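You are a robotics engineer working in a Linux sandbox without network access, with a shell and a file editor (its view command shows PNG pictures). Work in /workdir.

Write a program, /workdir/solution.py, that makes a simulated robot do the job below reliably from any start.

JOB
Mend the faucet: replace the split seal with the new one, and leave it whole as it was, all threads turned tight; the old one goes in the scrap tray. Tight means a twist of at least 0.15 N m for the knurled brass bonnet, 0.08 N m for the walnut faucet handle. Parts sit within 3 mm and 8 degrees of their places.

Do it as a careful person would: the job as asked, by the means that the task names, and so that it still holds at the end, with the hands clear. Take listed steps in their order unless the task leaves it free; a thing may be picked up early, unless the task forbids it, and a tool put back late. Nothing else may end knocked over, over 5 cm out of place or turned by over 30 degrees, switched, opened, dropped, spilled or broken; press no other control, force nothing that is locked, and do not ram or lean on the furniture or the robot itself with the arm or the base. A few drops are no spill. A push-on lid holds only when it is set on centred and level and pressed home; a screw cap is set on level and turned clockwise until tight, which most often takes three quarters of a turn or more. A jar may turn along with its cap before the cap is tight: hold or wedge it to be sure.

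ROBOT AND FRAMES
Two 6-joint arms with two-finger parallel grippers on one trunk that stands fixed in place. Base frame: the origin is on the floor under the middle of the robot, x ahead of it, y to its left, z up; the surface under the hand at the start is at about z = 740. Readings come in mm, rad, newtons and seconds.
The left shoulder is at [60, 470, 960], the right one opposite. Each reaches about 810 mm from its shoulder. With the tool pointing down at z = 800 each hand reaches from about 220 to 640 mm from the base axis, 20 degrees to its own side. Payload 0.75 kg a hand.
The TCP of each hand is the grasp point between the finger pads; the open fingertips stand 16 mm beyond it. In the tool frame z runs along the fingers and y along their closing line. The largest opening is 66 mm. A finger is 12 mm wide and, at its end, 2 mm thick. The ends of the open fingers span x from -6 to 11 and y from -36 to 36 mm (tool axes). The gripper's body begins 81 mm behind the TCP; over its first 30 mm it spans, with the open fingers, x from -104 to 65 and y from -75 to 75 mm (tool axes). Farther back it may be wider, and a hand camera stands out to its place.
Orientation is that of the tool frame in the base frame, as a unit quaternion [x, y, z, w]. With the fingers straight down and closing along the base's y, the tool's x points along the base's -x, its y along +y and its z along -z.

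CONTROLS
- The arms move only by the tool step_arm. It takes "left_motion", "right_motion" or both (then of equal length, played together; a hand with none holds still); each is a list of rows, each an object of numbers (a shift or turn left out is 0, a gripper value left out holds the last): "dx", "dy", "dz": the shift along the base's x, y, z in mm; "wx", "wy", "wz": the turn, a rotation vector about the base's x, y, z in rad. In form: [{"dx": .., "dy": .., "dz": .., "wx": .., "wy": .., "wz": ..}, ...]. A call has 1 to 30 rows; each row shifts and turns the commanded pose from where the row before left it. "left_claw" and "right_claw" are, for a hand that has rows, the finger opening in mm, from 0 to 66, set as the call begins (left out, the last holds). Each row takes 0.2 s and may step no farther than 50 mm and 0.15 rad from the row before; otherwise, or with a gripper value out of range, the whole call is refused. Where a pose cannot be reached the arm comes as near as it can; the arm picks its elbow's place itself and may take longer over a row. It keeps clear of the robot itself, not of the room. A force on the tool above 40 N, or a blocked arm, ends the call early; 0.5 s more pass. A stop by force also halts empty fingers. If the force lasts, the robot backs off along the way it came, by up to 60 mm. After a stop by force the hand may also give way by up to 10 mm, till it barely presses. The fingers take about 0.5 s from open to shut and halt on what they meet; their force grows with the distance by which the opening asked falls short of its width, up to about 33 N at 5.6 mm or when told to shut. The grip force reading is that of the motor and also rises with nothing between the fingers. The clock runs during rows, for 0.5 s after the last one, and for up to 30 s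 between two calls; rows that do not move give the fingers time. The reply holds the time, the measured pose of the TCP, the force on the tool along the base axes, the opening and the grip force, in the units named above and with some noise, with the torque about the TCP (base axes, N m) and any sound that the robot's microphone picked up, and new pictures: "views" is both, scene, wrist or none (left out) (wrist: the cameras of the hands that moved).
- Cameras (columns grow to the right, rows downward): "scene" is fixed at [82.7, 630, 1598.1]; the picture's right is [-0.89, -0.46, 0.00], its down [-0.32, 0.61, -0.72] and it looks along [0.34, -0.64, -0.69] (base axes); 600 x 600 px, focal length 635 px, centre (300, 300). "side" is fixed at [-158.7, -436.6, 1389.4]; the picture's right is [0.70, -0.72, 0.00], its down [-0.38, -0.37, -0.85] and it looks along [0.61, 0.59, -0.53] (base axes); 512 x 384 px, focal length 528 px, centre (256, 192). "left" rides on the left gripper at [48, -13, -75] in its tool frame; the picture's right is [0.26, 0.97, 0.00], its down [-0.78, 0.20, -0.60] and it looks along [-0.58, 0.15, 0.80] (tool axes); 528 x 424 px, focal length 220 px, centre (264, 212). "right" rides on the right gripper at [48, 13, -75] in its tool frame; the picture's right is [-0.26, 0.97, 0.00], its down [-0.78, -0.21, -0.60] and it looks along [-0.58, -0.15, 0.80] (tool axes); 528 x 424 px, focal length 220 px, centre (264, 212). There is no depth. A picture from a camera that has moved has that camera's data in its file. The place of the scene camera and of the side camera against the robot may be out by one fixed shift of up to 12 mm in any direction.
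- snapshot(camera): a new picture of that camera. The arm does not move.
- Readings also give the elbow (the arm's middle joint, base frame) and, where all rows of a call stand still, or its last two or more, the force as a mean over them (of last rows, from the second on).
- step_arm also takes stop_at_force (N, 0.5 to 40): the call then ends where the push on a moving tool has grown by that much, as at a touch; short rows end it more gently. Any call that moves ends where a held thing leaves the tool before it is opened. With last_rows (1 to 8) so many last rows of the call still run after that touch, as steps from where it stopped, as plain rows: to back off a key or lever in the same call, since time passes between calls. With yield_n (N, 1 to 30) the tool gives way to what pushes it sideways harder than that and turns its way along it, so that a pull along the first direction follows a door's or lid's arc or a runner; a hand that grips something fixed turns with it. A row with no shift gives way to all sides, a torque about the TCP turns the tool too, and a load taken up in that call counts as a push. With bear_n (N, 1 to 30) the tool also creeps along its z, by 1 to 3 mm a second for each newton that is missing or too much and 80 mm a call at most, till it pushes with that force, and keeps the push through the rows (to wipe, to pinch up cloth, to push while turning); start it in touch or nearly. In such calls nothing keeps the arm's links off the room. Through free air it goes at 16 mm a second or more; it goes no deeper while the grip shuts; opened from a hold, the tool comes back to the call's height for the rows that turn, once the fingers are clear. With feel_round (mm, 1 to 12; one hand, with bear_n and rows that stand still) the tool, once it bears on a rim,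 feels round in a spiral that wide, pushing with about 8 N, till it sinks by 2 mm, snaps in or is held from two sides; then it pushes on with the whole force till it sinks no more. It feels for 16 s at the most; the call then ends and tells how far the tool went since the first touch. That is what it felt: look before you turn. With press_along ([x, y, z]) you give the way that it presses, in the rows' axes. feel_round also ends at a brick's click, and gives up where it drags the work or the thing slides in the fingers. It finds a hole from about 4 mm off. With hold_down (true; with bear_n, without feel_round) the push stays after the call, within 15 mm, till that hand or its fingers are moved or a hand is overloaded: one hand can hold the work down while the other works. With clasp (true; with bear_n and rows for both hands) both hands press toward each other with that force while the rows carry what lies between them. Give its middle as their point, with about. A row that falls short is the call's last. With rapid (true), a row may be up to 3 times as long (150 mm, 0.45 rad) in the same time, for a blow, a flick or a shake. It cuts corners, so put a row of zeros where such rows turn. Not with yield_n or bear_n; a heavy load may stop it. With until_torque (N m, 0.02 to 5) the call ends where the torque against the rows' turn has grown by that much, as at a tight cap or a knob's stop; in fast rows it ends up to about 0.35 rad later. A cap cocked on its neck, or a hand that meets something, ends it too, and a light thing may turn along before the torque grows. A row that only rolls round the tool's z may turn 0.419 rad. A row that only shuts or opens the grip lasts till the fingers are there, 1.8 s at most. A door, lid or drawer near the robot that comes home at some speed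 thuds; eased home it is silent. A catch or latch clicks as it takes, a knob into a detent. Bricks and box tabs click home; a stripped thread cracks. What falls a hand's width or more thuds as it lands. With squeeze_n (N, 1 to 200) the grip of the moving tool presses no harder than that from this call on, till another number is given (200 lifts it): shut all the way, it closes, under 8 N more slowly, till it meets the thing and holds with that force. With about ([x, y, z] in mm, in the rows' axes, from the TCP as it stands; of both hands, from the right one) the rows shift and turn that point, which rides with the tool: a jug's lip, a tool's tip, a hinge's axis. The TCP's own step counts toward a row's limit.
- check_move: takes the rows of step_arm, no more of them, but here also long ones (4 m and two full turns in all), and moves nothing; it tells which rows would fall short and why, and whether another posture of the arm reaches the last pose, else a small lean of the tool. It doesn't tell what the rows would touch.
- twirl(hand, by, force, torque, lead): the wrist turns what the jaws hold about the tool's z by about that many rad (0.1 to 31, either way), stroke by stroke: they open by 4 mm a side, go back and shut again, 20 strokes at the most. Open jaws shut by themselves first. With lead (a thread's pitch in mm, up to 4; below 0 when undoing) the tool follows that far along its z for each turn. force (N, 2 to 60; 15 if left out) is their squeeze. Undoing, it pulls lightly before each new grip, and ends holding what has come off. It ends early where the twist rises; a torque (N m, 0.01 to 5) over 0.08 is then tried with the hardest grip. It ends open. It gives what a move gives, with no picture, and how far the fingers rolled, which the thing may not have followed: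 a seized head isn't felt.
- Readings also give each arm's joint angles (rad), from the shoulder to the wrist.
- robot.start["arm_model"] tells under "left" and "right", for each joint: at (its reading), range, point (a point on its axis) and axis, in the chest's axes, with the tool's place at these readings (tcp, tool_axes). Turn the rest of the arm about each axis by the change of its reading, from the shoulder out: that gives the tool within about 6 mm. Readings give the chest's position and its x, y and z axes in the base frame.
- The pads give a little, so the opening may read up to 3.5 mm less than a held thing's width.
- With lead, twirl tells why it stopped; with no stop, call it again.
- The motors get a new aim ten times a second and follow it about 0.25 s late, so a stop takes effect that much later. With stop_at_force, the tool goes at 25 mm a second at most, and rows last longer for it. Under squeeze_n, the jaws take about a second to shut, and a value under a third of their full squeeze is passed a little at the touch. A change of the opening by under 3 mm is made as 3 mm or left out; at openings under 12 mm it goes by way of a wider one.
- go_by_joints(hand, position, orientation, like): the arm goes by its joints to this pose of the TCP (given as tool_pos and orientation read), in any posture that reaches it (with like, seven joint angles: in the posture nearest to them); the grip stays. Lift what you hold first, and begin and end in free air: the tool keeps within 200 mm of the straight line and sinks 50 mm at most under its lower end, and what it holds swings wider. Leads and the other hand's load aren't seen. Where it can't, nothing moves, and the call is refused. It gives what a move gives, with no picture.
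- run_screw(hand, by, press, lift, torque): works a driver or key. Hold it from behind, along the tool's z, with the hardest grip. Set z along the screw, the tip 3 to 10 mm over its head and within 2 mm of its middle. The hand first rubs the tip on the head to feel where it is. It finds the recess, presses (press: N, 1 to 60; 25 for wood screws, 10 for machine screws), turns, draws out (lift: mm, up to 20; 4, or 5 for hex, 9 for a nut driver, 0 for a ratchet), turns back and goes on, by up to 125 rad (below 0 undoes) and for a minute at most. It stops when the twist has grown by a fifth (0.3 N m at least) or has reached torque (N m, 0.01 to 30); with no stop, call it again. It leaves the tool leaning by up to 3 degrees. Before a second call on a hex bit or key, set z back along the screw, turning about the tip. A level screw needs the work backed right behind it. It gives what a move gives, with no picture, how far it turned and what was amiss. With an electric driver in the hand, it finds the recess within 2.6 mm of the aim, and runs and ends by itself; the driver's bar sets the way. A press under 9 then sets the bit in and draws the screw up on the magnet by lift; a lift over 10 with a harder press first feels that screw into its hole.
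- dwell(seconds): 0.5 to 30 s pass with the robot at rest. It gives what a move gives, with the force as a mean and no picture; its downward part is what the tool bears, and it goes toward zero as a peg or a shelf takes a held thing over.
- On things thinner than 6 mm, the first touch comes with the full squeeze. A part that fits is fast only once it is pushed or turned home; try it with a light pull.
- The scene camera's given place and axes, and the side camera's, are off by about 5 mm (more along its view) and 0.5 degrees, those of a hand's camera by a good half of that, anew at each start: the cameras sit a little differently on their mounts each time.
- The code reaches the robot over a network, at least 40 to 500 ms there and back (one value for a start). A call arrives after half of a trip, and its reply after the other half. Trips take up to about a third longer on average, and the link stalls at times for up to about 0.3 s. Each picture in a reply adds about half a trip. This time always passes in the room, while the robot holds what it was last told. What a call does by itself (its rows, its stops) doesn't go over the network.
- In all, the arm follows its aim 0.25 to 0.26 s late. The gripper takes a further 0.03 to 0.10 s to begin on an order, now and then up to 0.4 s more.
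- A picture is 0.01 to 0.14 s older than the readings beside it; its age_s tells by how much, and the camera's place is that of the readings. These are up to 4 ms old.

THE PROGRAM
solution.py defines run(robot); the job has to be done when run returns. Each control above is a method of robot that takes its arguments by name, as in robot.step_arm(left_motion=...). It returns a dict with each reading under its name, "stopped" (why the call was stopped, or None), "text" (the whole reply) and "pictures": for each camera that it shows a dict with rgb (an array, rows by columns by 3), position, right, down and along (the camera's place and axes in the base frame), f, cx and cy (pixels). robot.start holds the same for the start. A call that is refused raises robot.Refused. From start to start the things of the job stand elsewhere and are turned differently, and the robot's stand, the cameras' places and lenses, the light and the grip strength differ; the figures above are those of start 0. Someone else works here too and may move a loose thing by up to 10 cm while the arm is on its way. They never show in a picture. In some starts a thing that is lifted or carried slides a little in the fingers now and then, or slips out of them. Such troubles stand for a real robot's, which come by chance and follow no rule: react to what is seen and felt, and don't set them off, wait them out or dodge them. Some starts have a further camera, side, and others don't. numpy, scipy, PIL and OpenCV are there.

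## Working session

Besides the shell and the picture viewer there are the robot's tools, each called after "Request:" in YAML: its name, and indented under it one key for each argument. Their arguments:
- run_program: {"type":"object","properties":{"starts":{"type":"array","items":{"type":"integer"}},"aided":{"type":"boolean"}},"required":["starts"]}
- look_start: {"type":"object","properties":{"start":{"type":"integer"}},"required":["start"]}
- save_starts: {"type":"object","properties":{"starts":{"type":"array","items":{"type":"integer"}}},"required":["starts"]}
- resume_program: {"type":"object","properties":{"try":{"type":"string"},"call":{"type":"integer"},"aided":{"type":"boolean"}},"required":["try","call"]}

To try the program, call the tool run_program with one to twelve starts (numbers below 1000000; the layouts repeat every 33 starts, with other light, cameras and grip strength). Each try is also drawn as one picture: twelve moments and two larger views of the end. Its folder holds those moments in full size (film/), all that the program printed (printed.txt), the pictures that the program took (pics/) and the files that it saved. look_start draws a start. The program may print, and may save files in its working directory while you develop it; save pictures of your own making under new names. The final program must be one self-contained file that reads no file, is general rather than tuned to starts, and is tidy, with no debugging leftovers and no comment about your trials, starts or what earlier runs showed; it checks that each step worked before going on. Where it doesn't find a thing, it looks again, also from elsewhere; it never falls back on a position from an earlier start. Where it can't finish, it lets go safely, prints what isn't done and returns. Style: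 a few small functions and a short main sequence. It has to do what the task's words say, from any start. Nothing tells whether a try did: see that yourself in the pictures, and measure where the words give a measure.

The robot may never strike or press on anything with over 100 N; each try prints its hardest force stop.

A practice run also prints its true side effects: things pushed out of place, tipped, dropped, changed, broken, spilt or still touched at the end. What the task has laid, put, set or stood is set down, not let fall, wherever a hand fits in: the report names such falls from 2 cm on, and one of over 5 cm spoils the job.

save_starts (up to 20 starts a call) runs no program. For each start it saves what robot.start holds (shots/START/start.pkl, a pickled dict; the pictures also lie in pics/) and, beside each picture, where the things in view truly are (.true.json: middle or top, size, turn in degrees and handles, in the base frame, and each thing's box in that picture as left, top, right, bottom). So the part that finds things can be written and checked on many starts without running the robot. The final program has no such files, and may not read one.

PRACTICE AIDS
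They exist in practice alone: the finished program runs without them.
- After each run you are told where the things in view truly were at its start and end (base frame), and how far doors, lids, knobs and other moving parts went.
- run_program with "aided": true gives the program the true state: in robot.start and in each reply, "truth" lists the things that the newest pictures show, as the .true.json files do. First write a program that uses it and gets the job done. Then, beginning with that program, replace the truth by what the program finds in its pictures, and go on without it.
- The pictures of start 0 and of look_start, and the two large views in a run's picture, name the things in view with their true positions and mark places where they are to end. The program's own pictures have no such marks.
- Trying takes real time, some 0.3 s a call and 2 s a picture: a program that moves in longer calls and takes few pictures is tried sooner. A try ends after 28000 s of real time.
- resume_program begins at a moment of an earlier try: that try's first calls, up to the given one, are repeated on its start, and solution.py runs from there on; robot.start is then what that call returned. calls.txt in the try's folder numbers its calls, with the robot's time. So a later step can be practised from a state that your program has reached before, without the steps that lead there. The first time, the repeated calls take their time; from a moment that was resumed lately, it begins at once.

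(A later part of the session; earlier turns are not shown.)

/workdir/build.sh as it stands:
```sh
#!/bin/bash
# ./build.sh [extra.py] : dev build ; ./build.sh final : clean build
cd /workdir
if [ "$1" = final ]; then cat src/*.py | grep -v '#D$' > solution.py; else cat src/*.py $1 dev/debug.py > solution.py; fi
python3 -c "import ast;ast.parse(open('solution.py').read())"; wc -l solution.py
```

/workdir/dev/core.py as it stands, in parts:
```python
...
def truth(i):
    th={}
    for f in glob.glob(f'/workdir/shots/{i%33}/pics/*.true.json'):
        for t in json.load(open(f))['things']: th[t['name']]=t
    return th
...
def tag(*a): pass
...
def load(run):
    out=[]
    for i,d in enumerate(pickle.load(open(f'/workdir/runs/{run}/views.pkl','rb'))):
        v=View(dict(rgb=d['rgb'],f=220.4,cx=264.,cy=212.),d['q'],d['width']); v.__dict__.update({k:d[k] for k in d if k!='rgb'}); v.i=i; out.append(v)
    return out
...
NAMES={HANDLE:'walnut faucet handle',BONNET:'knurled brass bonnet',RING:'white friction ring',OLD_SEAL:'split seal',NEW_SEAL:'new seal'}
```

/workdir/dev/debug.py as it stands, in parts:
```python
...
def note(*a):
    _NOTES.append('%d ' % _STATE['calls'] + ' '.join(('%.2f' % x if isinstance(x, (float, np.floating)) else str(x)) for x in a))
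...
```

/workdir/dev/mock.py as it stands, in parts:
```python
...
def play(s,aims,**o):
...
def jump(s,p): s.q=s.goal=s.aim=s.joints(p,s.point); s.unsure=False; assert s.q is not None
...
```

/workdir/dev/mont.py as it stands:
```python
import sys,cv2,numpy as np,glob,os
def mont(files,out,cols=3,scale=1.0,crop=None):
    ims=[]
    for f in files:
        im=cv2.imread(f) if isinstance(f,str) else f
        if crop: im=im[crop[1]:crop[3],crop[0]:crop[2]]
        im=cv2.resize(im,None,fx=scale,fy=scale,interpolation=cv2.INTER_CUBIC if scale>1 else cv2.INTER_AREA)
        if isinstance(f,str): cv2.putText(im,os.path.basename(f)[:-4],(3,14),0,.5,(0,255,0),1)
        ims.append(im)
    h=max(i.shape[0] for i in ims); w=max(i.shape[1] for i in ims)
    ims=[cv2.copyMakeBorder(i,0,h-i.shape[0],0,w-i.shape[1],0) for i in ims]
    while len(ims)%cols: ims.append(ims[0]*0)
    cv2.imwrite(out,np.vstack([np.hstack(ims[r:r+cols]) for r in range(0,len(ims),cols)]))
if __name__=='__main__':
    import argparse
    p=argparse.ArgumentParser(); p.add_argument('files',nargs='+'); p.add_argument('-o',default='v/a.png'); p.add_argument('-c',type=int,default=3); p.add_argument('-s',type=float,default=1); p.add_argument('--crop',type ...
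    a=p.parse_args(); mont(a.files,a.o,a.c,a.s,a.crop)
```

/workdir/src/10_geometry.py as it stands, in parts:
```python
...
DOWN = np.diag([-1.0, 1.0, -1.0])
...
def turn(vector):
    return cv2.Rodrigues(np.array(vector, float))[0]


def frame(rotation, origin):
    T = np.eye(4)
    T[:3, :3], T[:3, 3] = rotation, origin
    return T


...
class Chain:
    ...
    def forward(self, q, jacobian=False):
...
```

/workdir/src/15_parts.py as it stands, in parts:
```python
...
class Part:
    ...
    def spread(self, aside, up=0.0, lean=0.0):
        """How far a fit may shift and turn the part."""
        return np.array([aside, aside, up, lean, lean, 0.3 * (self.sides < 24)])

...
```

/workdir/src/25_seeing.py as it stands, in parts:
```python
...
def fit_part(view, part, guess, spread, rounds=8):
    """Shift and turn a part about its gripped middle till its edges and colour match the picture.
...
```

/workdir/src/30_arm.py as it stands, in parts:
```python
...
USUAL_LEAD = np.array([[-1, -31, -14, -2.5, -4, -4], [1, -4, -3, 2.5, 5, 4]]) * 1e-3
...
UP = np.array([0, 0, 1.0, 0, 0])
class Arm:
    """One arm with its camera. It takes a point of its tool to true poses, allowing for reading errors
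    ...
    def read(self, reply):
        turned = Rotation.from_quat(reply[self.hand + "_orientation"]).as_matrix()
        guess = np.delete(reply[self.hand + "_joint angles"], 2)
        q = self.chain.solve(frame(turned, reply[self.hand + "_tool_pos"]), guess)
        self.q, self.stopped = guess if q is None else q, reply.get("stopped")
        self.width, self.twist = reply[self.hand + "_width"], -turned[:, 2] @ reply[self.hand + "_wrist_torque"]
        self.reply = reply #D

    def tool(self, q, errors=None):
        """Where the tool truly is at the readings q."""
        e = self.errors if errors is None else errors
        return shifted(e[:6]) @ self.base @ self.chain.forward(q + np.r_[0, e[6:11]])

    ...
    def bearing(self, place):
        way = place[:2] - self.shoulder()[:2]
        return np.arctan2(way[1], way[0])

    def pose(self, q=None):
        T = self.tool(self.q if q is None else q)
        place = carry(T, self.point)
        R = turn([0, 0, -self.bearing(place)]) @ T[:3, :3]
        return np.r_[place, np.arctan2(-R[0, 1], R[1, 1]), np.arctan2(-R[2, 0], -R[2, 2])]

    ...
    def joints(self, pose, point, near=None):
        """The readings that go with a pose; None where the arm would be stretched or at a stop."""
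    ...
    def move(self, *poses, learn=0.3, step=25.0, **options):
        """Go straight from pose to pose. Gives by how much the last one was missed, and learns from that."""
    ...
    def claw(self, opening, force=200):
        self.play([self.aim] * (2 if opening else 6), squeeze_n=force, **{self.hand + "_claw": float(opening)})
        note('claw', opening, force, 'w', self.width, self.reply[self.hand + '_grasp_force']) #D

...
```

```bash
cd /workdir
awk '/## take friction ring/{c++} c==1' runs/017_start23/notes.txt | cut -c1-170 | grep -v 'plate' | head -60
```

```text
115 ## take friction ring t=280
115 stance 0 1.60
116 claw 37.40 200 w 37.20 0.00
117 move l [  0.   0. 154.   0.   0.] miss [ 0.9 -2.3  2.5] way 111101 dq [  1.4   2.3 -12.4  -0.5   4.1  11.3] Fz 2.40 tw -0.02 w 37.20
118 view 18 take friction ring
118 errors 11 med 0.10 [1.  7.1 0.8] [-0.1  0.1 -3.6 -0.4  0.5  1.4 -1.2  3.1] [ 1.7 -0.6 -5.6] [ 0.2  0.3 -0. ]
118 on stem friction ring [55.9 60.2 52.6 39.1 32.6] [ -0.4   0.3 110.7] truly [  0.   0. 109.]
119 move l [  0.   0. 109.   0.   0.] miss [-1.1 -0.4 -1.1] way 111101 dq [ 2.3 -1.4  6.3 -0.2 -6.7  5.2] Fz 3.60 tw 0.03 w 37.20
120 move l [  0.   0. 109.   0.   0.] miss [ 1.8 -1.   1.7] way 111101 dq [-1.3  1.8 -9.4 -1.   3.9  1.6] Fz 2.30 tw 0.04 w 37.20
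121 move l [  0.   0. 109.   0.   0.] miss [-1.8 -0.2 -0.9] way 111101 dq [ 4.2 -1.2  5.3 -3.  -2.3  7.8] Fz 3.90 tw -0.03 w 37.20
122 move l [  0.   0. 109.   0.   0.] miss [0.8 0.7 1. ] way 111101 dq [-2.2 -1.6 -0.7  0.7  2.2  0.2] Fz 1.80 tw 0.04 w 37.20
123 move l [  0.   0. 109.   0.   0.] miss [-0.3 -0.8 -0.2] way 111101 dq [ 1.5  0.5 -0.4 -0.1 -1.9  6. ] Fz 4.30 tw 0.02 w 37.20
123 approach 5 [-0.3 -0.8 -0.2] lead [ -2.7 -27.3 -22.5  -2.4  -1.   -3.5] [  2.    1.7 -15.6   1.5   3.    3.3]
124 view 19 take friction ring
125 claw 0 20 w 18.80 19.60
126 move l [  0.    0.  111.4   0.   -0. ] miss [ 0.4 -0.7  1.5] way 100111 dq [ 0.2  1.  -7.2 -0.2  6.1  3. ] Fz -7.90 tw 0.01 w 18.80
127 move l [  0.    0.  116.7   0.   -0. ] miss [ 0.4 -0.7  2.1] way 100111 dq [-0.1 -1.5 -4.5  0.7  3.2  0.1] Fz -7.50 tw -0.01 w 18.80
128 move l [  0.    0.  122.1   0.   -0. ] miss [ 0.  -0.5  1. ] way 100111 dq [ 0.3 -1.7 -0.4  0.6 -0.6  0.9] Fz -7.20 tw -0.01 w 18.80
129 move l [  0.    0.  127.4   0.   -0. ] miss [ 0.6 -0.9  1.3] way 100111 dq [-0.   0.4 -5.2  0.5  2.2  0.9] Fz -7.20 tw -0.04 w 18.80
130 move l [  0.    0.  132.7   0.   -0. ] miss [ 0.5 -0.4  1.7] way 100111 dq [-0.4 -1.6 -2.8  0.4  1.7  0.9] Fz -7.60 tw -0.07 w 18.80
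131 move l [  0.   0. 138.   0.  -0.] miss [0.1 0.  1.4] way 100111 dq [-0.2 -3.5  1.4  0.3 -0.7  1.5] Fz -7.60 tw -0.05 w 18.80
132 move l [  0.    0.  143.4   0.   -0. ] miss [ 0.2 -0.1  1.1] way 100111 dq [-0.2 -2.6  0.8  0.2 -0.9  1.9] Fz -6.50 tw 0.01 w 18.80
133 move l [  0.    0.  148.7   0.   -0. ] miss [-0.2  0.3  1.1] way 100111 dq [-0.7 -5.5  6.1  2.  -4.2 -0.3] Fz -7.20 tw -0.02 w 18.80
134 move l [  0.   0. 154.   0.  -0.] miss [-0.1  1.2  1.2] way 100111 dq [-1.2 -7.5  9.3  0.1 -4.5  1.8] Fz -6.70 tw 0.02 w 18.80
135 view 20 take friction ring
135 hold friction ring stay 0.67 [0.7 0.3 1.4] lean 0.20 at [  0.9  -1.3 153.9] truly [  0.  -1. 156.]
135 hold friction ring moved 0.67 [0.2 0.3 2.3] lean 0.66 at [  0.6  -0.9 154.8] truly [  0.  -1. 156.]
135 ## set friction ring t=311
136 move l [-138.    92.   110.    -2.1   -0. ] miss [-0.8  3.  -2.9] way 111000 dq [-4.3  5.8  3.1  5.1  5.   3.7] Fz 5.00 tw -0.08 w 18.80
137 view 21 set friction ring
137 free 1.00
137 hold friction ring stay 0.70 [0.5 0.4 2. ] lean -0.39 at [-137.4   88.8  114.6] truly [-137.   89.  116.] tilt 1
137 hold friction ring moved 0.71 [0.7 0.4 2.3] lean -3.48 at [-137.6   88.9  114.9] truly [-137.   89.  116.] tilt 1
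138 move l [-138.    92.    30.    -2.1   -0. ] miss [-0.6  3.1 -1.3] way 111001 dq [-5.   1.1  4.6  6.   3.4 -3.1] Fz 4.80 tw -0.12 w 18.80
139 view 22 set friction ring
139 free 0.63
139 hold friction ring stay 0.68 [0.6 0.5 1.3] lean -0.33 at [-138.2   88.4   32.5] truly [-138.   89.   35.]
139 hold friction ring moved 0.69 [0.8 0.5 1.8] lean -3.29 at [-138.4   88.4   33. ] truly [-138.   89.   35.]
140 move l [-138.    92.     9.    -2.1   -0. ] miss [ 0.4  2.  -2. ] way 111001 dq [-6.1  6.9 -3.2  6.8  7.  -6. ] Fz 4.70 tw -0.02 w 18.80
141 move l [-138.    92.    -1.5   -2.1   -0. ] miss [ 0.6  0.  -4. ] way 111001 dq [-3.8 13.1 -4.5  6.8 -5.  -6.1] Fz 18.40 tw 0.09 w 18.80
141 set friction ring [-138.6   92.     2.5   -2.1   -0. ] truly [-140.   92.    9.]
142 claw 37.40 200 w 37.80 0.10
143 move l [-138.    92.    46.5   -2.1   -0. ] miss [-1.3  4.3 -4.8] way 100110 dq [-2.2 11.1  3.3 -0.4  4.5  9.4] Fz -8.40 tw -0.09 w 37.80
144 view 23 set friction ring
144 find friction ring guess [-138.   92.] score 0.72 [-142.1   92.     0. ] truly [-140.   92.    9.]
144 ## take split seal t=326
144 stance 0 1.60
145 claw 37.40 200 w 37.80 0.10
146 move l [  0.   0. 145.   0.   0.] miss [ 1.  -0.7  2.8] way 011101 dq [ -1.6   1.2 -11.8   2.1   9.7   7.1] Fz 3.30 tw -0.02 w 37.80
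147 view 24 take split seal
147 errors 12 med 0.10 [0.9 7.1 1.1] [-0.1  0.1 -3.6 -0.3  0.5  1.4 -1.2  3.1] [ 1.7 -0.6 -5.6] [ 0.2  0.3 -0. ]
147 on stem split seal [15.  15.1  8.2  9.8  9.6 10.5] [-1.7  0.2 99.3] truly [-140.   92.    0.]
147 TROUBLE the split seal is not on the stem truly [-140.   92.    0.]
148 claw 37.80 200 w 37.80 0.00
149 move l [  0.   0. 175.   0.  -0.] miss [-1.3  0.2  2.5] way 000111 dq [ 1.6 -8.   5.4  0.4 -0.1  5.8] Fz -7.30 tw 0.01 w 37.80
149 ## seek split seal t=338
150 move l [-139.6   72.6  240.7    0.     0. ] miss [-2.6 -1.  -4. ] way 101111 dq [  8.2   3.3   9.3  -1.7 -10.1   5.7] Fz -0.40 tw 0.02 w 37.80
151 view 25 seek split seal
151 find split seal guess [-126.  -48.] score 0.37 [-124.1  -46.     0. ] truly [-140.   92.    0.] (old)
152 move l [-111.9  341.2  300.     0.     0. ] miss [ 0.6 -2.  -5.8] way 001111 dq [ 7.7 21.   4.7 -0.  -2.2 11.4] Fz 2.00 tw -0.00 w 37.80
```

```bash
cd /workdir && awk '/## take handle/{c++} c==1' runs/017_start12/notes.txt | cut -c1-150 | grep 'move' | awk 'NR%1==0' | sed 's/way.*Fz/Fz/' | head -50; for s in 0 6 7 14 16 23; do echo -n "$s handle strokes: "; awk '/## take handle/{c=1} /## set handle/{c=0} c==1' runs/017_start$s/notes.txt | grep -c 'claw 0'; done
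```

```text
20 move l [  0.    0.  164.    0.    0.3] miss [-1.8  0.6  2.3] Fz 4.00 tw -0.01 w 49.00
22 move l [  0.    0.  132.    0.    0.3] miss [-0.7 -1.4  3.6] Fz 5.80 tw 0.02 w 49.00
23 move l [  0.    0.  126.   -0.9   0.3] miss [ 0.4  1.  -3.6] Fz 0.70 tw 0.03 w 49.00
25 move l [  0.    0.  137.5   0.9   0.3] miss [ 3.4 -0.7 11. ] Fz -10.70 tw 0.05 w 29.60
26 move l [  0.    0.  127.5   0.9   0.3] miss [ 2.1 -0.4  1.2] Fz 5.20 tw -0.07 w 29.60
28 move l [  0.    0.  126.5  -0.9   0.3] miss [ 0.2  0.8 -1.1] Fz 3.90 tw 0.01 w 48.60
30 move l [  0.    0.  137.9   0.9   0.3] miss [ 1.8 -0.3 11.1] Fz -9.10 tw 0.04 w 29.60
31 move l [  0.    0.  127.9   0.9   0.3] miss [ 0.7 -0.   1.4] Fz 4.80 tw -0.07 w 29.60
33 move l [  0.    0.  126.9  -0.9   0.3] miss [ 0.5  0.3 -4.3] Fz 3.30 tw 0.02 w 48.60
35 move l [  0.    0.  138.4   0.9   0.3] miss [ 1.6 -0.4 11.4] Fz -12.10 tw 0.05 w 29.60
36 move l [  0.    0.  128.4   0.9   0.3] miss [ 0.7 -0.1  1.6] Fz 5.90 tw -0.09 w 29.60
38 move l [  0.    0.  127.4  -0.9   0.3] miss [ 0.4 -0.2 -5.2] Fz -0.20 tw -0.00 w 48.60
40 move l [  0.    0.  138.8   0.9   0.3] miss [ 1.9 -0.7 10.9] Fz -13.60 tw 0.08 w 29.60
41 move l [  0.    0.  128.8   0.9   0.3] miss [ 0.9 -0.6  1. ] Fz 7.80 tw -0.09 w 29.60
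43 move l [  0.    0.  127.8  -0.9   0.3] miss [-0.5  1.2 -4.5] Fz 4.40 tw 0.04 w 48.60
45 move l [  0.    0.  139.3   0.9   0.3] miss [ 1.5 -0.7 11.3] Fz -15.40 tw 0.07 w 29.60
46 move l [  0.    0.  129.3   0.9   0.3] miss [ 0.2 -0.   1.5] Fz 8.40 tw -0.08 w 29.60
48 move l [  0.    0.  128.3  -0.9   0.3] miss [ 0.5 -0.5 -0.4] Fz 2.70 tw -0.03 w 48.60
50 move l [  0.    0.  139.8   0.9   0.3] miss [ 1.  -0.5 11.3] Fz -14.00 tw 0.06 w 29.60
51 move l [  0.    0.  129.8   0.9   0.3] miss [-0.1 -0.1  1.5] Fz 8.60 tw -0.12 w 29.60
53 move l [  0.    0.  128.8  -0.9   0.3] miss [ 0.1  1.2 -1.8] Fz 5.10 tw -0.01 w 48.60
55 move l [  0.    0.  140.2   0.9   0.3] miss [ 2.  -0.4 10.8] Fz -14.00 tw 0.14 w 29.60
56 move l [  0.    0.  130.2   0.9   0.3] miss [ 0.7 -0.4  1.1] Fz 8.80 tw -0.08 w 29.60
58 move l [  0.    0.  129.2  -0.9   0.3] miss [ 0.5  0.3 -0.2] Fz 4.20 tw 0.02 w 48.60
60 move l [  0.    0.  140.7   0.9   0.3] miss [ 1.9 -0.6 11.3] Fz -10.30 tw 0.10 w 29.40
61 move l [  0.    0.  130.7   0.9   0.3] miss [ 0.5 -0.1  1.6] Fz 8.00 tw -0.06 w 29.60
63 move l [  0.    0.  129.7  -0.9   0.3] miss [-1.1  0.9 -4.9] Fz 5.40 tw -0.02 w 48.60
65 move l [  0.    0.  141.1   0.9   0.3] miss [ 1.5 -0.4 12.4] Fz -16.20 tw 0.06 w 29.40
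66 move l [  0.    0.  131.1   0.9   0.3] miss [ 0.  -0.3  2.6] Fz 9.00 tw -0.08 w 29.40
68 move l [  0.    0.  130.1  -0.9   0.3] miss [ 0.  -0.2  3.2] Fz 4.90 tw 0.00 w 49.60
70 move l [  0.    0.  141.6   0.9   0.3] miss [ 0.9 -0.3 11.1] Fz -12.20 tw 0.07 w 29.60
71 move l [  0.    0.  131.6   0.9   0.3] miss [-0.2  0.   1.3] Fz 8.80 tw -0.11 w 29.60
73 move l [  0.    0.  130.6  -0.9   0.3] miss [-0.9  0.8  2.4] Fz 4.00 tw 0.02 w 48.60
75 move l [  0.    0.  142.    0.9   0.3] miss [-0.2  1.4  0.5] Fz -7.10 tw 0.04 w 29.60
76 move l [  0.    0.  145.6   0.    0.3] miss [ 1.1 -0.9 15.1] Fz -2.70 tw -0.07 w 29.60
77 move l [  0.    0.  145.6   0.    0.3] miss [ 1.5 -0.5 14.8] Fz -2.80 tw -0.08 w 29.60
79 move l [ -0.    0.  175.6   0.    0.3] miss [-0.3  0.3  5.3] Fz -6.50 tw -0.01 w 41.60
0 handle strokes: 6
6 handle strokes: 6
7 handle strokes: 6
14 handle strokes: 6
16 handle strokes: 6
23 handle strokes: 6
```

```bash
cd /workdir && cat > dev/an13.py <<'EOF'
import re
for i in (6,16,23):
    L=[l for l in open(f'runs/017_start{i}/notes.txt').read().split('\n') if ' view ' not in l]
    for k,l in enumerate(L):
        if ' claw 0 ' in l and 'approach' in L[k-1]:
            P=lambda x:[float(v) for v in re.search(r'\[(.*?)\]',x)[1].split()]
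            M=lambda x:[float(v) for v in re.search(r'miss \[(.*?)\]',x)[1].split()]
            before=P(L[k-2])[2]-M(L[k-2])[2]; z1=P(L[k+1])[2]
            n=min(range(3,14),key=lambda n:abs(int(abs(154-(z1-(154-z1)/(n-1)))/5.5)+1-n)*100+abs(z1-(154-z1)/(n-1)-before)*.01)
            nxt=[x for x in L[k+2:k+5] if ' move ' in x and abs(P(x)[2]-z1)>1]
            z0=z1-(P(nxt[0])[2]-z1) if nxt else None
            print(i,l.split()[0],l.split()[3],'before %.1f'%before,'after',z0 and round(z0,1))
EOF
python3 dev/an13.py
```

```text
6 130 20 before 111.9 after 112.5
6 155 8 before 100.3 after None
6 169 8 before 102.4 after 96.4
6 296 8 before 100.4 after 98.5
6 370 20 before 110.9 after 110.8
6 412 20 before 112.2 after 111.6
6 453 20 before 113.3 after 110.8
6 493 20 before 112.8 after 112.5
6 530 20 before 112.1 after 112.1
16 124 20 before 108.4 after 108.5
16 157 8 before 100.5 after 98.4
16 281 8 before 99.0 after None
16 295 8 before 99.5 after 99.2
23 125 20 before 109.2 after 106.1
```

```bash
cd /workdir && cat > dev/e10.py <<'EOF'
def run(robot):
    a=Arm(robot,'left'); a.jump([300,100,300,0,0]); P=np.array([340,60,235,0,0.]); a.jump(P+20*UP); a.move(P)
    G=a.joints(P,a.point); a.claw(38)
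    def by(q):
        T=a.chain.forward(q); t=a.reply['time_s']
        a.read(robot.go_by_joints(hand='left', position=T[:3, 3].tolist(), like=np.insert(q, 2, 0).tolist(), orientation=Rotation.from_matrix(T[:3, :3]).as_quat().tolist())); a.aim=q
    way=np.array([1,1,1,1,0,1]); lo=G+np.choose(way,USUAL_LEAD); hi=a.joints(P+10*UP,a.point)+np.choose(1-way,USUAL_LEAD)-[.006,0,0,.012,0,.012]
    aside=np.r_[turn([0,0,a.bearing(P)])@[2.5,3,12],0,0]
    def v1(): a.move(P+aside,P+4*UP,P,learn=0,step=8)
    def v2(): a.play([hi]); by(lo)
    def v3(): by(hi); by(lo)
    def v4(): by(hi); by(lo); by(lo+[0,-.008,-.003,0,.003,0])
    def v5(): by(hi); by(lo); a.aim=lo; a.play([lo+[0,-.008,-.003,0,.003,0]])
    for v in (v1,v2,v3,v4,v5):
        out=[]; t=a.reply['time_s']; R=turn([0,0,a.bearing(P)])
        for k in range(8):
            a.goal=G; v(); m=(P-a.pose())[:3]@R; a.claw(0,8); m2=(P-a.pose())[:3]@R; a.claw(38); out.append(np.r_[m,m2-m])
        out=np.array(out[1:]); print(v.__name__,'%.1fs'%((a.reply['time_s']-t)/8),'mean',out.mean(0),'sd',np.array2string(out.std(0),precision=2)); note(v.__name__,'\n',out)
EOF
./build.sh dev/e10.py
```

```text
1265 solution.py
```

Request:
run_program:
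  starts: [6,23]

```text
start 6: the program ran to its end; ended at 289 s after 172 calls; force stops 0; side effects: none; picture: runs/021_start6/film.png
truly, at the start (base frame, mm): new seal middle [278.0, -106.0, 744.0], turned -47.0 degrees; knurled brass bonnet middle [370.0, 60.0, 845.0], turned -90.0 degrees; walnut faucet handle middle [370.0, 60.0, 908.0], turned -90.0 degrees; scrap top [385.0, -91.0, 744.0], turned 134.0 degrees; peg board middle [313.0, 290.0, 751.0], turned -118.0 degrees; scrap tray middle [385.0, -91.0, 753.0], turned 134.0 degrees
truly, at the end (base frame, mm): new seal middle [278.0, -106.0, 744.0], turned -47.0 degrees; knurled brass bonnet middle [370.0, 60.0, 845.0], turned -90.0 degrees; walnut faucet handle middle [370.0, 60.0, 908.0], turned -90.0 degrees; scrap top [385.0, -91.0, 744.0], turned 134.0 degrees; scrap tray middle [385.0, -91.0, 753.0], turned 134.0 degrees; leaflet middle [630.0, 57.0, 873.0], turned -90.0 degrees; peg board middle [313.0, 290.0, 751.0], turned -118.0 degrees
v1 6.9s mean [-0.9 -0.1  1.5  0.   0.3  0.9] sd [0.48 0.46 1.26 0.17 0.46 0.98]
v2 6.7s mean [-0.6 -0.9  0.6  0.3  0.9  4.2] sd [0.2  0.22 0.96 0.41 0.38 1.21]
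v3 6.8s mean [-0.7 -1.1  0.9  0.4  1.5  3.3] sd [0.25 0.17 1.12 0.58 0.58 0.78]
v4 7.5s mean [-0.4 -0.7  1.1  0.2  0.3 -0. ] sd [0.22 0.2  0.36 0.37 0.66 0.04]
v5 7.5s mean [-0.4 -0.7  1.5  0.3  0.1  0. ] sd [0.42 0.28 0.59 0.59 0.13 0.16]
cpu 1 s, 0 views

start 23: the program ran to its end; ended at 296 s after 172 calls; force stops 0; side effects: none; picture: runs/021_start23/film.png
truly, at the start (base frame, mm): new seal middle [457.0, -35.0, 744.0], turned -60.0 degrees; knurled brass bonnet middle [370.0, 60.0, 845.0], turned -90.0 degrees; walnut faucet handle middle [370.0, 60.0, 908.0], turned -90.0 degrees; scrap top [353.0, -129.0, 744.0], turned -138.0 degrees; scrap tray middle [353.0, -129.0, 753.0], turned -138.0 degrees
truly, at the end (base frame, mm): new seal middle [457.0, -35.0, 744.0], turned -60.0 degrees; knurled brass bonnet middle [370.0, 60.0, 845.0], turned -90.0 degrees; walnut faucet handle middle [370.0, 60.0, 908.0], turned -90.0 degrees; scrap top [353.0, -129.0, 744.0], turned -138.0 degrees; scrap tray middle [353.0, -129.0, 753.0], turned -138.0 degrees; leaflet middle [612.0, 151.0, 873.0], turned -88.0 degrees; peg board middle [397.0, 339.0, 751.0], turned -109.0 degrees
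v1 7.1s mean [-0.8 -0.7  1.6  0.3  0.6  0.4] sd [0.35 0.37 0.8  0.38 0.31 0.75]
v2 6.8s mean [-0.3 -1.1  1.   0.1  1.2  3.9] sd [0.15 0.23 0.76 0.19 0.46 1.32]
v3 6.9s mean [-0.6 -1.2  1.8  0.3  1.   2.5] sd [0.09 0.29 1.41 0.26 0.57 1.51]
v4 7.8s mean [-0.3 -0.7  2.1  0.   0.4  0.4] sd [0.3  0.43 1.01 0.16 0.58 0.57]
v5 7.8s mean [-0.3 -0.8  1.3  0.1  0.1  0. ] sd [0.24 0.25 0.36 0.12 0.3  0.03]
cpu 1 s, 0 views
```

```bash
cd /workdir && cat > dev/e10.py <<'EOF'
def run(robot):
  a=Arm(robot,'left'); a.jump([300,100,300,0,0]); a.claw(38)
  for P in (np.array([340,60,235,0,0.]),np.array([372,-24,200,0,.42])):
    a.jump(P+20*UP); a.move(P,learn=0)
    G=a.joints(P,a.point); R=turn([0,0,a.bearing(P)]); print('elbow',G[2])
    def by(q):
        T=a.chain.forward(q); t=a.reply['time_s']
        a.read(robot.go_by_joints(hand='left', position=T[:3, 3].tolist(), like=np.insert(q, 2, 0).tolist(), orientation=Rotation.from_matrix(T[:3, :3]).as_quat().tolist())); a.aim=q
    way=np.array([1,1,1,1,0,1]); lo=G+np.choose(way,USUAL_LEAD); hi=a.joints(P+10*UP,a.point)+np.choose(1-way,USUAL_LEAD)-[.006,0,0,.012,0,.012]
    rl=lo+[0,-.008,-.003,0,.003,0]
    for k in range(2):
        by(hi); by(lo); z=[a.pose()[2]-P[2]]
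        for _ in range(8): a.read(robot.dwell(seconds=.5) if k else robot.step_arm(left_motion=[{}])); z.append(a.pose()[2]-P[2])
        print('sink',k,np.array(z))
    def w1(): a.play([hi,hi,lo,lo,lo,rl])
    def w2(): by(hi); by(lo); a.play([rl])
    def w3(): by(hi); a.play([lo,lo,lo,rl])
    def w4(): by(hi); by(lo); a.play([lo]*8+[rl])
    for v in (w1,w2,w3,w4):
        out=[]; t=a.reply['time_s']
        for k in range(9):
            v(); m=(P-a.pose())[:3]@R; a.play([a.aim]*5); m2=(P-a.pose())[:3]@R; out.append(np.r_[m,m2-m])
        out=np.array(out[1:]); print(v.__name__,'%.1fs'%((a.reply['time_s']-t)/9),'mean',out.mean(0),'sd',np.array2string(out.std(0),precision=2)); note(v.__name__,'\n',out)
    a.goal=G; a.move(P+40*UP,learn=0)
EOF
./build.sh dev/e10.py
```

```text
1271 solution.py
```

Request:
run_program:
  starts: [6,23]

```text
start 6: the program ran to its end; ended at 353 s after 282 calls; force stops 0; side effects: none; picture: runs/022_start6/film.png
truly, at the start (base frame, mm): new seal middle [278.0, -106.0, 744.0], turned -47.0 degrees; knurled brass bonnet middle [370.0, 60.0, 845.0], turned -90.0 degrees; walnut faucet handle middle [370.0, 60.0, 908.0], turned -90.0 degrees; scrap top [385.0, -91.0, 744.0], turned 134.0 degrees; peg board middle [313.0, 290.0, 751.0], turned -118.0 degrees; scrap tray middle [385.0, -91.0, 753.0], turned 134.0 degrees
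truly, at the end (base frame, mm): new seal middle [278.0, -106.0, 744.0], turned -47.0 degrees; knurled brass bonnet middle [370.0, 60.0, 845.0], turned -90.0 degrees; walnut faucet handle middle [370.0, 60.0, 908.0], turned -90.0 degrees; scrap top [385.0, -91.0, 744.0], turned 134.0 degrees; scrap tray middle [385.0, -91.0, 753.0], turned 134.0 degrees; leaflet middle [630.0, 57.0, 873.0], turned -90.0 degrees; peg board middle [313.0, 290.0, 751.0], turned -118.0 degrees
elbow 1.0567420981579132
sink 0 [ 0.3 -1.3 -1.3 -1.3 -1.3 -1.3 -1.3 -1.4 -1.4]
sink 1 [-1.2 -1.5 -1.5 -1.5 -1.5 -1.5 -1.5 -1.5 -1.5]
w1 3.4s mean [ 0.7 -0.3  1.8  0.   0.  -0. ] sd [0.8  0.59 1.91 0.05 0.09 0.  ]
w2 4.1s mean [-0.2 -0.7  1.7  0.1  0.1  0. ] sd [0.32 0.27 0.78 0.17 0.36 0.1 ]
w3 3.9s mean [ 0.3  0.3  2.5 -0.2  0.2  0.1] sd [0.94 0.78 0.78 0.39 0.32 0.1 ]
w4 5.7s mean [-0.5 -0.4  1.4  0.   0.   0. ] sd [0.34 0.43 0.54 0.   0.   0.  ]
elbow 1.205204840435741
sink 0 [-0.5 -0.8 -0.8 -0.8 -0.8 -0.8 -0.8 -0.8 -0.8]
sink 1 [-0.3 -0.5 -0.5 -0.5 -0.5 -0.5 -0.5 -0.5 -0.5]
w1 3.4s mean [0.4 0.5 2.4 0.1 0.1 0.1] sd [1.28 1.72 2.01 0.23 0.21 0.1 ]
w2 4.1s mean [ 0.2 -0.3  1.3  0.  -0.   0. ] sd [0.5  0.43 0.48 0.06 0.03 0.05]
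w3 3.8s mean [-0.  -0.5  1.6  0.  -0.   0. ] sd [1.04 1.12 0.93 0.02 0.03 0.03]
w4 5.7s mean [ 0.2  0.3  1.5  0.   0.  -0. ] sd [0.38 0.69 0.63 0.02 0.03 0.  ]
cpu 1 s, 0 views

start 23: the program ran to its end; ended at 362 s after 282 calls; force stops 0; side effects: none; picture: runs/022_start23/film.png
truly, at the start (base frame, mm): new seal middle [457.0, -35.0, 744.0], turned -60.0 degrees; knurled brass bonnet middle [370.0, 60.0, 845.0], turned -90.0 degrees; walnut faucet handle middle [370.0, 60.0, 908.0], turned -90.0 degrees; scrap top [353.0, -129.0, 744.0], turned -138.0 degrees; scrap tray middle [353.0, -129.0, 753.0], turned -138.0 degrees
truly, at the end (base frame, mm): new seal middle [457.0, -35.0, 744.0], turned -60.0 degrees; knurled brass bonnet middle [370.0, 60.0, 845.0], turned -90.0 degrees; walnut faucet handle middle [370.0, 60.0, 908.0], turned -90.0 degrees; scrap top [353.0, -129.0, 744.0], turned -138.0 degrees; scrap tray middle [353.0, -129.0, 753.0], turned -138.0 degrees; leaflet middle [612.0, 151.0, 873.0], turned -88.0 degrees; peg board middle [397.0, 339.0, 751.0], turned -109.0 degrees
elbow 1.055565676074813
sink 0 [-0.2 -0.9 -0.9 -0.9 -0.9 -0.9 -0.9 -0.9 -0.9]
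sink 1 [ 0.1 -0.2 -0.2 -0.2 -0.2 -0.2 -0.2 -0.2 -0.2]
w1 3.5s mean [ 0.4  0.1  1.5  0.1  0.1 -0.1] sd [0.89 0.64 1.41 0.11 0.19 0.23]
w2 4.2s mean [-0.1 -0.8  1.  -0.   0.  -0.1] sd [0.55 0.23 0.48 0.07 0.14 0.31]
w3 4.0s mean [-0.2 -0.7  1.7 -0.   0.   0. ] sd [0.65 0.68 1.28 0.11 0.08 0.07]
w4 5.8s mean [-0.1 -0.6  1.8  0.  -0.  -0. ] sd [0.35 0.62 0.47 0.03 0.02 0.  ]
elbow 1.20406698934899
sink 0 [-0.4 -1.1 -1.1 -1.1 -1.2 -1.2 -1.2 -1.2 -1.2]
sink 1 [-0.7 -1.2 -1.2 -1.2 -1.2 -1.2 -1.2 -1.2 -1.2]
w1 3.5s mean [ 0.9 -0.4  1.5 -0.   0.1  0. ] sd [0.52 0.8  0.98 0.04 0.05 0.03]
w2 4.2s mean [ 0.2 -0.6  1.2 -0.   0.  -0. ] sd [0.34 0.63 0.44 0.05 0.04 0.  ]
w3 4.0s mean [ 0.3 -0.6  1.5  0.   0.  -0. ] sd [0.71 0.85 1.32 0.01 0.07 0.  ]
w4 5.8s mean [ 0.3 -0.8  1.2  0.   0.1  0. ] sd [0.54 0.55 0.65 0.01 0.1  0.03]
cpu 1 s, 0 views
```

```bash
cd /workdir && cat > dev/an14.py <<'EOF'
from core import *
P={p.name:p for p in NAMES}
for run in sys.argv[1:]:
    for v in load(run):
        if not v.held or v.F0 is None: continue
        part=P[v.held]; t=v.truth.get(NAMES[part])
        if t['call']<v.call-1 or not v.tag.startswith(('put','take')): continue
        tr=np.r_[t['centre'][:2],t['foot_top_z'][0]]-v.F0
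        guess=v.tool@frame(DOWN@turn([0,v.upright,0]),v.point)
        s,T=fit_part(v,part,guess,part.spread(2,0,0.02)*[1,.3,1,1,1,1])
        s2,T2=fit_part(v,part,guess,part.spread(2,2,0.02)*[1,.3,1,1,1,1])
        R=guess[:3,:3]
        print(run[4:],v.i,v.tag[:12].ljust(12),'truth-thought',(tr-guess[:3,3])@R,'fit',((T[:3,3]-guess[:3,3])@R)[:2],'%.2f'%s,'fitz',(T2[:3,3]-guess[:3,3])@R,'%.2f'%s2)
EOF
python3 dev/an14.py 017_start6 017_start16 017_start23 017_start0 017_start7 017_start14 | sed 's/  */ /g'
```

```text
start6 9 take handle truth-thought [2.3 1.26 2.08] fit [ 2.84 -1.23] 0.47 fitz [ 2.61 -1.19 0.72] 0.47
start6 14 take bonnet truth-thought [ 1.2 1.28 -0.71] fit [ 0.72 -0.15] 0.60 fitz [ 1.14 0. -0.75] 0.61
start6 20 take frictio truth-thought [ 0.42 1.41 -3.42] fit [-2.17 0.39] 0.48 fitz [ 0.15 0.32 -3.81] 0.53
start6 28 take split s truth-thought [1.74 1.15 3.86] fit [2.04 0.11] 0.67 fitz [1.9 0.08 0.33] 0.67
start6 57 put new seal truth-thought [1.51 0.92 0.47] fit [ 1.66 -0.34] 0.56 fitz [ 2.82 0.31 -2.96] 0.61
start6 58 put new seal truth-thought [1.37 0.73 0.26] fit [ 1.58 -0.31] 0.58 fitz [ 2.61 0.22 -2.56] 0.62
start6 62 take new sea truth-thought [0.3 0.73 1.15] fit [0.61 0.14] 0.67 fitz [0.56 0.11 0.05] 0.68
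start6 63 put new seal truth-thought [0.44 1.23 1.09] fit [0.74 0.1 ] 0.66 fitz [ 0.81 0.12 -0.14] 0.66
start6 64 put new seal truth-thought [0.62 0.33 1.78] fit [0.86 0.08] 0.67 fitz [ 1.27 0.3 -0.56] 0.67
start6 69 put friction truth-thought [-0.12 0.8 -0.77] fit [-0.11 0.24] 0.54 fitz [ 0.42 0.56 -1.08] 0.55
start6 70 put friction truth-thought [ 0.47 0.18 -0.76] fit [-0.4 0.12] 0.52 fitz [ 0.16 0.29 -0.78] 0.54
start6 74 take frictio truth-thought [-0.35 0.62 -1.88] fit [-1.05 0.04] 0.54 fitz [-0.18 0.19 -1.95] 0.56
start6 75 put friction truth-thought [ 0.42 0.47 -1.59] fit [-1.11 -0.12] 0.52 fitz [-0.24 0.17 -2.11] 0.56
start6 76 put friction truth-thought [ 1.26 0.68 -4.3 ] fit [-1.71 -0.02] 0.53 fitz [-0.19 0.04 -3.32] 0.59
start6 80 take frictio truth-thought [ 0.64 0.35 -2.53] fit [-0.63 -0.21] 0.50 fitz [ 0.28 0.24 -2.69] 0.53
start6 81 put friction truth-thought [ 0.13 1.12 -2.15] fit [-0.68 -0.24] 0.49 fitz [ 0.26 0.28 -2.83] 0.53
start6 82 put friction truth-thought [ 1.01 0.66 -2.6 ] fit [-1.07 -0.16] 0.49 fitz [ 0.26 0.17 -2.97] 0.53
start6 86 take frictio truth-thought [ 1.14 0.17 -2.35] fit [0.41 0. ] 0.51 fitz [ 1.22 0.16 -2.13] 0.53
start6 87 put friction truth-thought [ 0.92 0.23 -1.74] fit [-0.25 -0.06] 0.48 fitz [ 0.9 0.27 -2.1 ] 0.51
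start6 88 put friction truth-thought [ 1.02 0.37 -1.41] fit [ 0.12 -0.23] 0.52 fitz [ 0.92 0.12 -1.94] 0.54
start6 92 take frictio truth-thought [ 0.51 1.23 -3.82] fit [-1.65 0.07] 0.50 fitz [ 0.07 -0.02 -3.36] 0.55
start6 93 put friction truth-thought [ 0.36 0.46 -3.57] fit [-1.44 -0.32] 0.49 fitz [-0.05 0.11 -3.16] 0.54
start6 94 put friction truth-thought [ 1.19 0.22 -3.1 ] fit [-1.68 0.13] 0.51 fitz [ 0.1 0.03 -3.19] 0.56
start6 98 take frictio truth-thought [ 0.31 0.6 -2.65] fit [-1.14 0.11] 0.50 fitz [-0.32 0.15 -2.56] 0.53
start6 99 put friction truth-thought [ 0.06 0.48 -2.96] fit [-1.1 -0.28] 0.48 fitz [-0.27 0.15 -2.5 ] 0.51
start6 100 put friction truth-thought [-0.04 0.4 -2.66] fit [-1.41 -0.15] 0.51 fitz [-0.3 0.13 -2.71] 0.54
start16 9 take handle truth-thought [ 0.77 0.46 -13.74] fit [-3.12 -1.91] 0.42 fitz [-2.91 -0.87 -2.79] 0.44
start16 14 take bonnet truth-thought [ 0.26 0.54 -0.98] fit [-0.46 -0.13] 0.62 fitz [-0.02 -0.19 -0.85] 0.63
start16 20 take frictio truth-thought [-0.08 0.23 1.3 ] fit [ 0.48 -0.01] 0.59 fitz [ 0.6 0.06 -0.31] 0.59
start16 26 take split s truth-thought [ 0.62 -0.4 0.99] fit [ 0.6 -0.01] 0.68 fitz [ 0.71 0.07 -0.18] 0.68
start16 54 put new seal truth-thought [-0.96 -0.05 0.25] fit [-0.57 0.31] 0.57 fitz [ 0.92 0.54 -2.85] 0.63
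start16 55 put new seal truth-thought [-0.31 -0.26 -0.11] fit [-0.63 0.33] 0.59 fitz [ 0.99 0.65 -2.87] 0.64
start16 61 take new sea truth-thought [ 0.06 -0.1 0.31] fit [0.33 0.07] 0.71 fitz [ 0.66 0.16 -0.52] 0.71
start16 62 put new seal truth-thought [0.78 0.83 0.41] fit [0.21 0.01] 0.71 fitz [ 0.53 0.13 -0.53] 0.71
start16 63 put new seal truth-thought [-0.06 -0.31 0.18] fit [ 0.2 -0.03] 0.71 fitz [ 0.66 0.1 -0.6 ] 0.72
start16 68 put friction truth-thought [1.94 0.11 0.62] fit [1.78 0.05] 0.61 fitz [ 1.43 -0.1 0.66] 0.61
start16 69 put friction truth-thought [1.52 0.16 0.19] fit [1.81 0.25] 0.59 fitz [ 1.4 -0.08 0.8 ] 0.59
start16 70 put friction truth-thought [ 1.81 -0.26 1.14] fit [1.77 0.28] 0.59 fitz [ 1.25 -0.13 0.9 ] 0.59
start16 71 put friction truth-thought [ 1.92 0.44 -1.2 ] fit [ 0.95 -0.22] 0.57 fitz [ 1.32 -0.1 -0.6 ] 0.58
start16 72 put friction truth-thought [ 1.51 0.01 -1.78] fit [ 1. -0.18] 0.56 fitz [ 1.48 0.02 -0.84] 0.57
start16 73 put friction truth-thought [ 2.14 -0.12 -0.85] fit [ 0.89 -0.22] 0.55 fitz [ 1.28 -0.06 -0.75] 0.56
start16 78 put bonnet truth-thought [ 0.5 0.36 -0.09] fit [ 0.26 -0.11] 0.62 fitz [ 0.11 -0.21 0.36] 0.62
start16 79 put bonnet truth-thought [ 0.52 -0.1 -0.18] fit [ 0.15 -0.12] 0.62 fitz [-0.08 -0.1 0.43] 0.62
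start23 9 take handle truth-thought [-0.19 0.13 1.09] fit [ 1.43 -1.11] 0.47 fitz [-0.34 -1.26 -0.11] 0.46
start23 14 take bonnet truth-thought [1.25 0.62 0.17] fit [ 1.1 -0.14] 0.65 fitz [ 0.99 -0.13 0.12] 0.65
start23 20 take frictio truth-thought [-0.04 -0.22 3.52] fit [1.49 0.68] 0.66 fitz [0.4 0.34 2.01] 0.67
start0 9 take handle truth-thought [-0.07 0.27 -0.37] fit [ 0.29 -0.04] 0.49 fitz [ 0.63 0.02 -0.43] 0.50
start7 9 take handle truth-thought [ 0.33 -0.3 0.27] fit [-2.02 -1.1 ] 0.52 fitz [ 0.55 -0.9 0.59] 0.51
start14 9 take handle truth-thought [-0.63 -0.39 0.59] fit [-1.27 0.03] 0.48 fitz [-1.59 0.09 0.77] 0.49
```

```bash
cd /workdir && sed -n 66,101p runs/017_start16/notes.txt | cut -c1-170 | grep -v 'view\|plate\|errors' | sed 's/way.*Fz/Fz/'; grep -h 'hold.*moved\|hold.*stay' runs/017_start16/notes.txt | sed -n 19,30p | cut -c1-150
```

```text
41 move l [  0.    0.  130.3   1.6   0. ] miss [0.9 0.5 1. ] Fz 6.50 tw 0.01 w 29.60
42 claw 49.00 200 w 48.80 0.10
43 move l [  0.    0.  129.3  -1.6   0. ] miss [ 1.  -0.1  1.1] Fz 2.80 tw -0.05 w 48.80
44 claw 0 200 w 29.60 33.20
45 move l [  0.    0.  141.1   1.6   0. ] miss [ 1.8 -0.6 10. ] Fz -28.10 tw -0.03 w 29.60
46 move l [  0.    0.  131.1   1.6   0. ] miss [0.5 0.1 0.3] Fz 11.70 tw 0.00 w 29.60
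47 claw 49.00 200 w 48.60 0.10
48 move l [  0.    0.  130.1  -1.6   0. ] miss [2.  0.7 4.4] Fz 4.20 tw 0.05 w 48.60
49 claw 0 200 w 29.60 33.00
50 move l [  0.    0.  141.9   1.6   0. ] miss [ 1.5 -0.   4.8] Fz -8.20 tw 0.00 w 29.60
51 move l [  0.    0.  141.3   0.    0. ] miss [ 0.6  1.1 -0.1] Fz 1.00 tw 0.04 w 29.60
52 move l [  0.    0.  145.5   0.    0. ] miss [ 1.2 -0.2  0.3] Fz -7.70 tw 0.00 w 29.60
53 move l [  0.    0.  149.8   0.    0. ] miss [0.6 0.2 0.8] Fz -7.30 tw -0.01 w 29.60
54 move l [  0.   0. 154.   0.   0.] miss [ 0.9 -0.   2.5] Fz -7.40 tw -0.02 w 29.60
55 hold handle stay 0.40 [-0.4 -0.1 -1.1] lean -0.47 at [ -1.1   0.4 150.6] truly [  0.   0. 138.]
55 hold handle moved 0.44 [ 1.1 -0.3 -3.8] lean -4.24 at [ -0.3  -0.8 148. ] truly [  0.   0. 138.]
55 ## set handle t=150
56 move l [-114.    0.  110.    0.    0.] miss [ 0.6  2.  -1.9] Fz 4.10 tw 0.05 w 29.60
57 free 1.00
57 hold handle stay 0.38 [-0.5 -0.  -1.3] lean -0.45 at [-114.6   -1.6  110.5] truly [-114.   -2.   98.] tilt 1
57 hold handle moved 0.51 [  1.9   0.6 -11.1] lean -3.12 at [-112.7   -3.3  100.7] truly [-114.   -2.   98.] tilt 1
57 SHIFTED
58 move l [-114.    0.   30.    0.    0.] miss [-1.   3.5 -2.1] Fz 4.70 tw 0.06 w 29.60
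59 free 0.71
59 hold handle stay 0.51 [ 0.   0.3 -0.9] lean 0.21 at [-112.7   -3.3   31.1] truly [-114.   -2.   29.] tilt 1
59 hold handle moved 0.52 [-1.8  0.3 -2.9] lean 2.78 at [-113.7   -1.9   29. ] truly [-114.   -2.   29.] tilt 1
60 move l [-114.     0.     9.8    0.     0. ] miss [-0.2  1.9 -1.5] Fz 3.80 tw 0.09 w 29.60
61 move l [-114.     0.    -0.7    0.     0. ] miss [ 0.3  1.1 -3.1] Fz 8.10 tw 0.03 w 29.60
61 set handle [-114.3   -1.1    2.4   -0.     0. ] truly [-115.    1.    0.]
62 claw 49.00 200 w 48.60 0.00
63 move l [-114.     0.    47.3    0.     0. ] miss [-1.5  1.9 -0.2] Fz -7.20 tw -0.03 w 48.60
64 find handle guess [-114.    0.] score 0.59 [-115.7    1.3    0. ] truly [-115.    1.    0.]
171 hold split seal stay 0.68 [ 0.5 -0.   0. ] lean -0.21 at [  0.2  -0.7 151. ] truly [  0.  -1. 152.]
171 hold split seal moved 0.70 [ 1.2  0.  -0.6] lean -2.51 at [  0.7  -1.1 150.4] truly [  0.  -1. 152.]
173 hold split seal stay 0.66 [0.2 0.1 0.4] lean -0.11 at [ -52.3 -100.9  107.6] truly [ -52. -101.  108.] tilt 1
173 hold split seal moved 0.66 [0.6 0.2 0.6] lean -3.58 at [ -52.2 -101.3  107.8] truly [ -52. -101.  108.] tilt 1
175 hold split seal stay 0.67 [0.3 0.1 0.3] lean -0.48 at [ -53.4 -100.2   28.4] truly [ -54. -100.   29.] tilt 1
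175 hold split seal moved 0.68 [1.1 0.1 0.1] lean -5.02 at [ -53.5 -100.9   28.1] truly [ -54. -100.   29.] tilt 1
203 hold split seal stay 0.59 [ 2.1 -0.1 -1.6] lean -0.15 at [ -55.3 -101.6   25.6] truly [ -55. -102.   27.] tilt 1
203 hold split seal moved 0.65 [ 4.4 -0.4 -3.7] lean -6.02 at [-55.3 -99.3  23.4] truly [ -55. -102.   27.] tilt 1
205 hold split seal stay 0.60 [ 2.1  0.2 -1.3] lean 0.45 at [ -24.5 -211.6  113.6] truly [ -24. -213.  113.] tilt 7
205 hold split seal moved 0.64 [ 4.  -0.5 -4.4] lean 1.52 at [ -23.1 -212.7  110.3] truly [ -24. -213.  113.] tilt 7
207 hold split seal stay 0.53 [ 1.9  0.2 -1.4] lean -0.26 at [ -24.4 -211.7   31.2] truly [ -23. -212.   30.] tilt 7
207 hold split seal moved 0.60 [ 4.7 -0.5 -4.3] lean -5.27 at [ -22.2 -213.1   27.9] truly [ -23. -212.   30.] tilt 7
```

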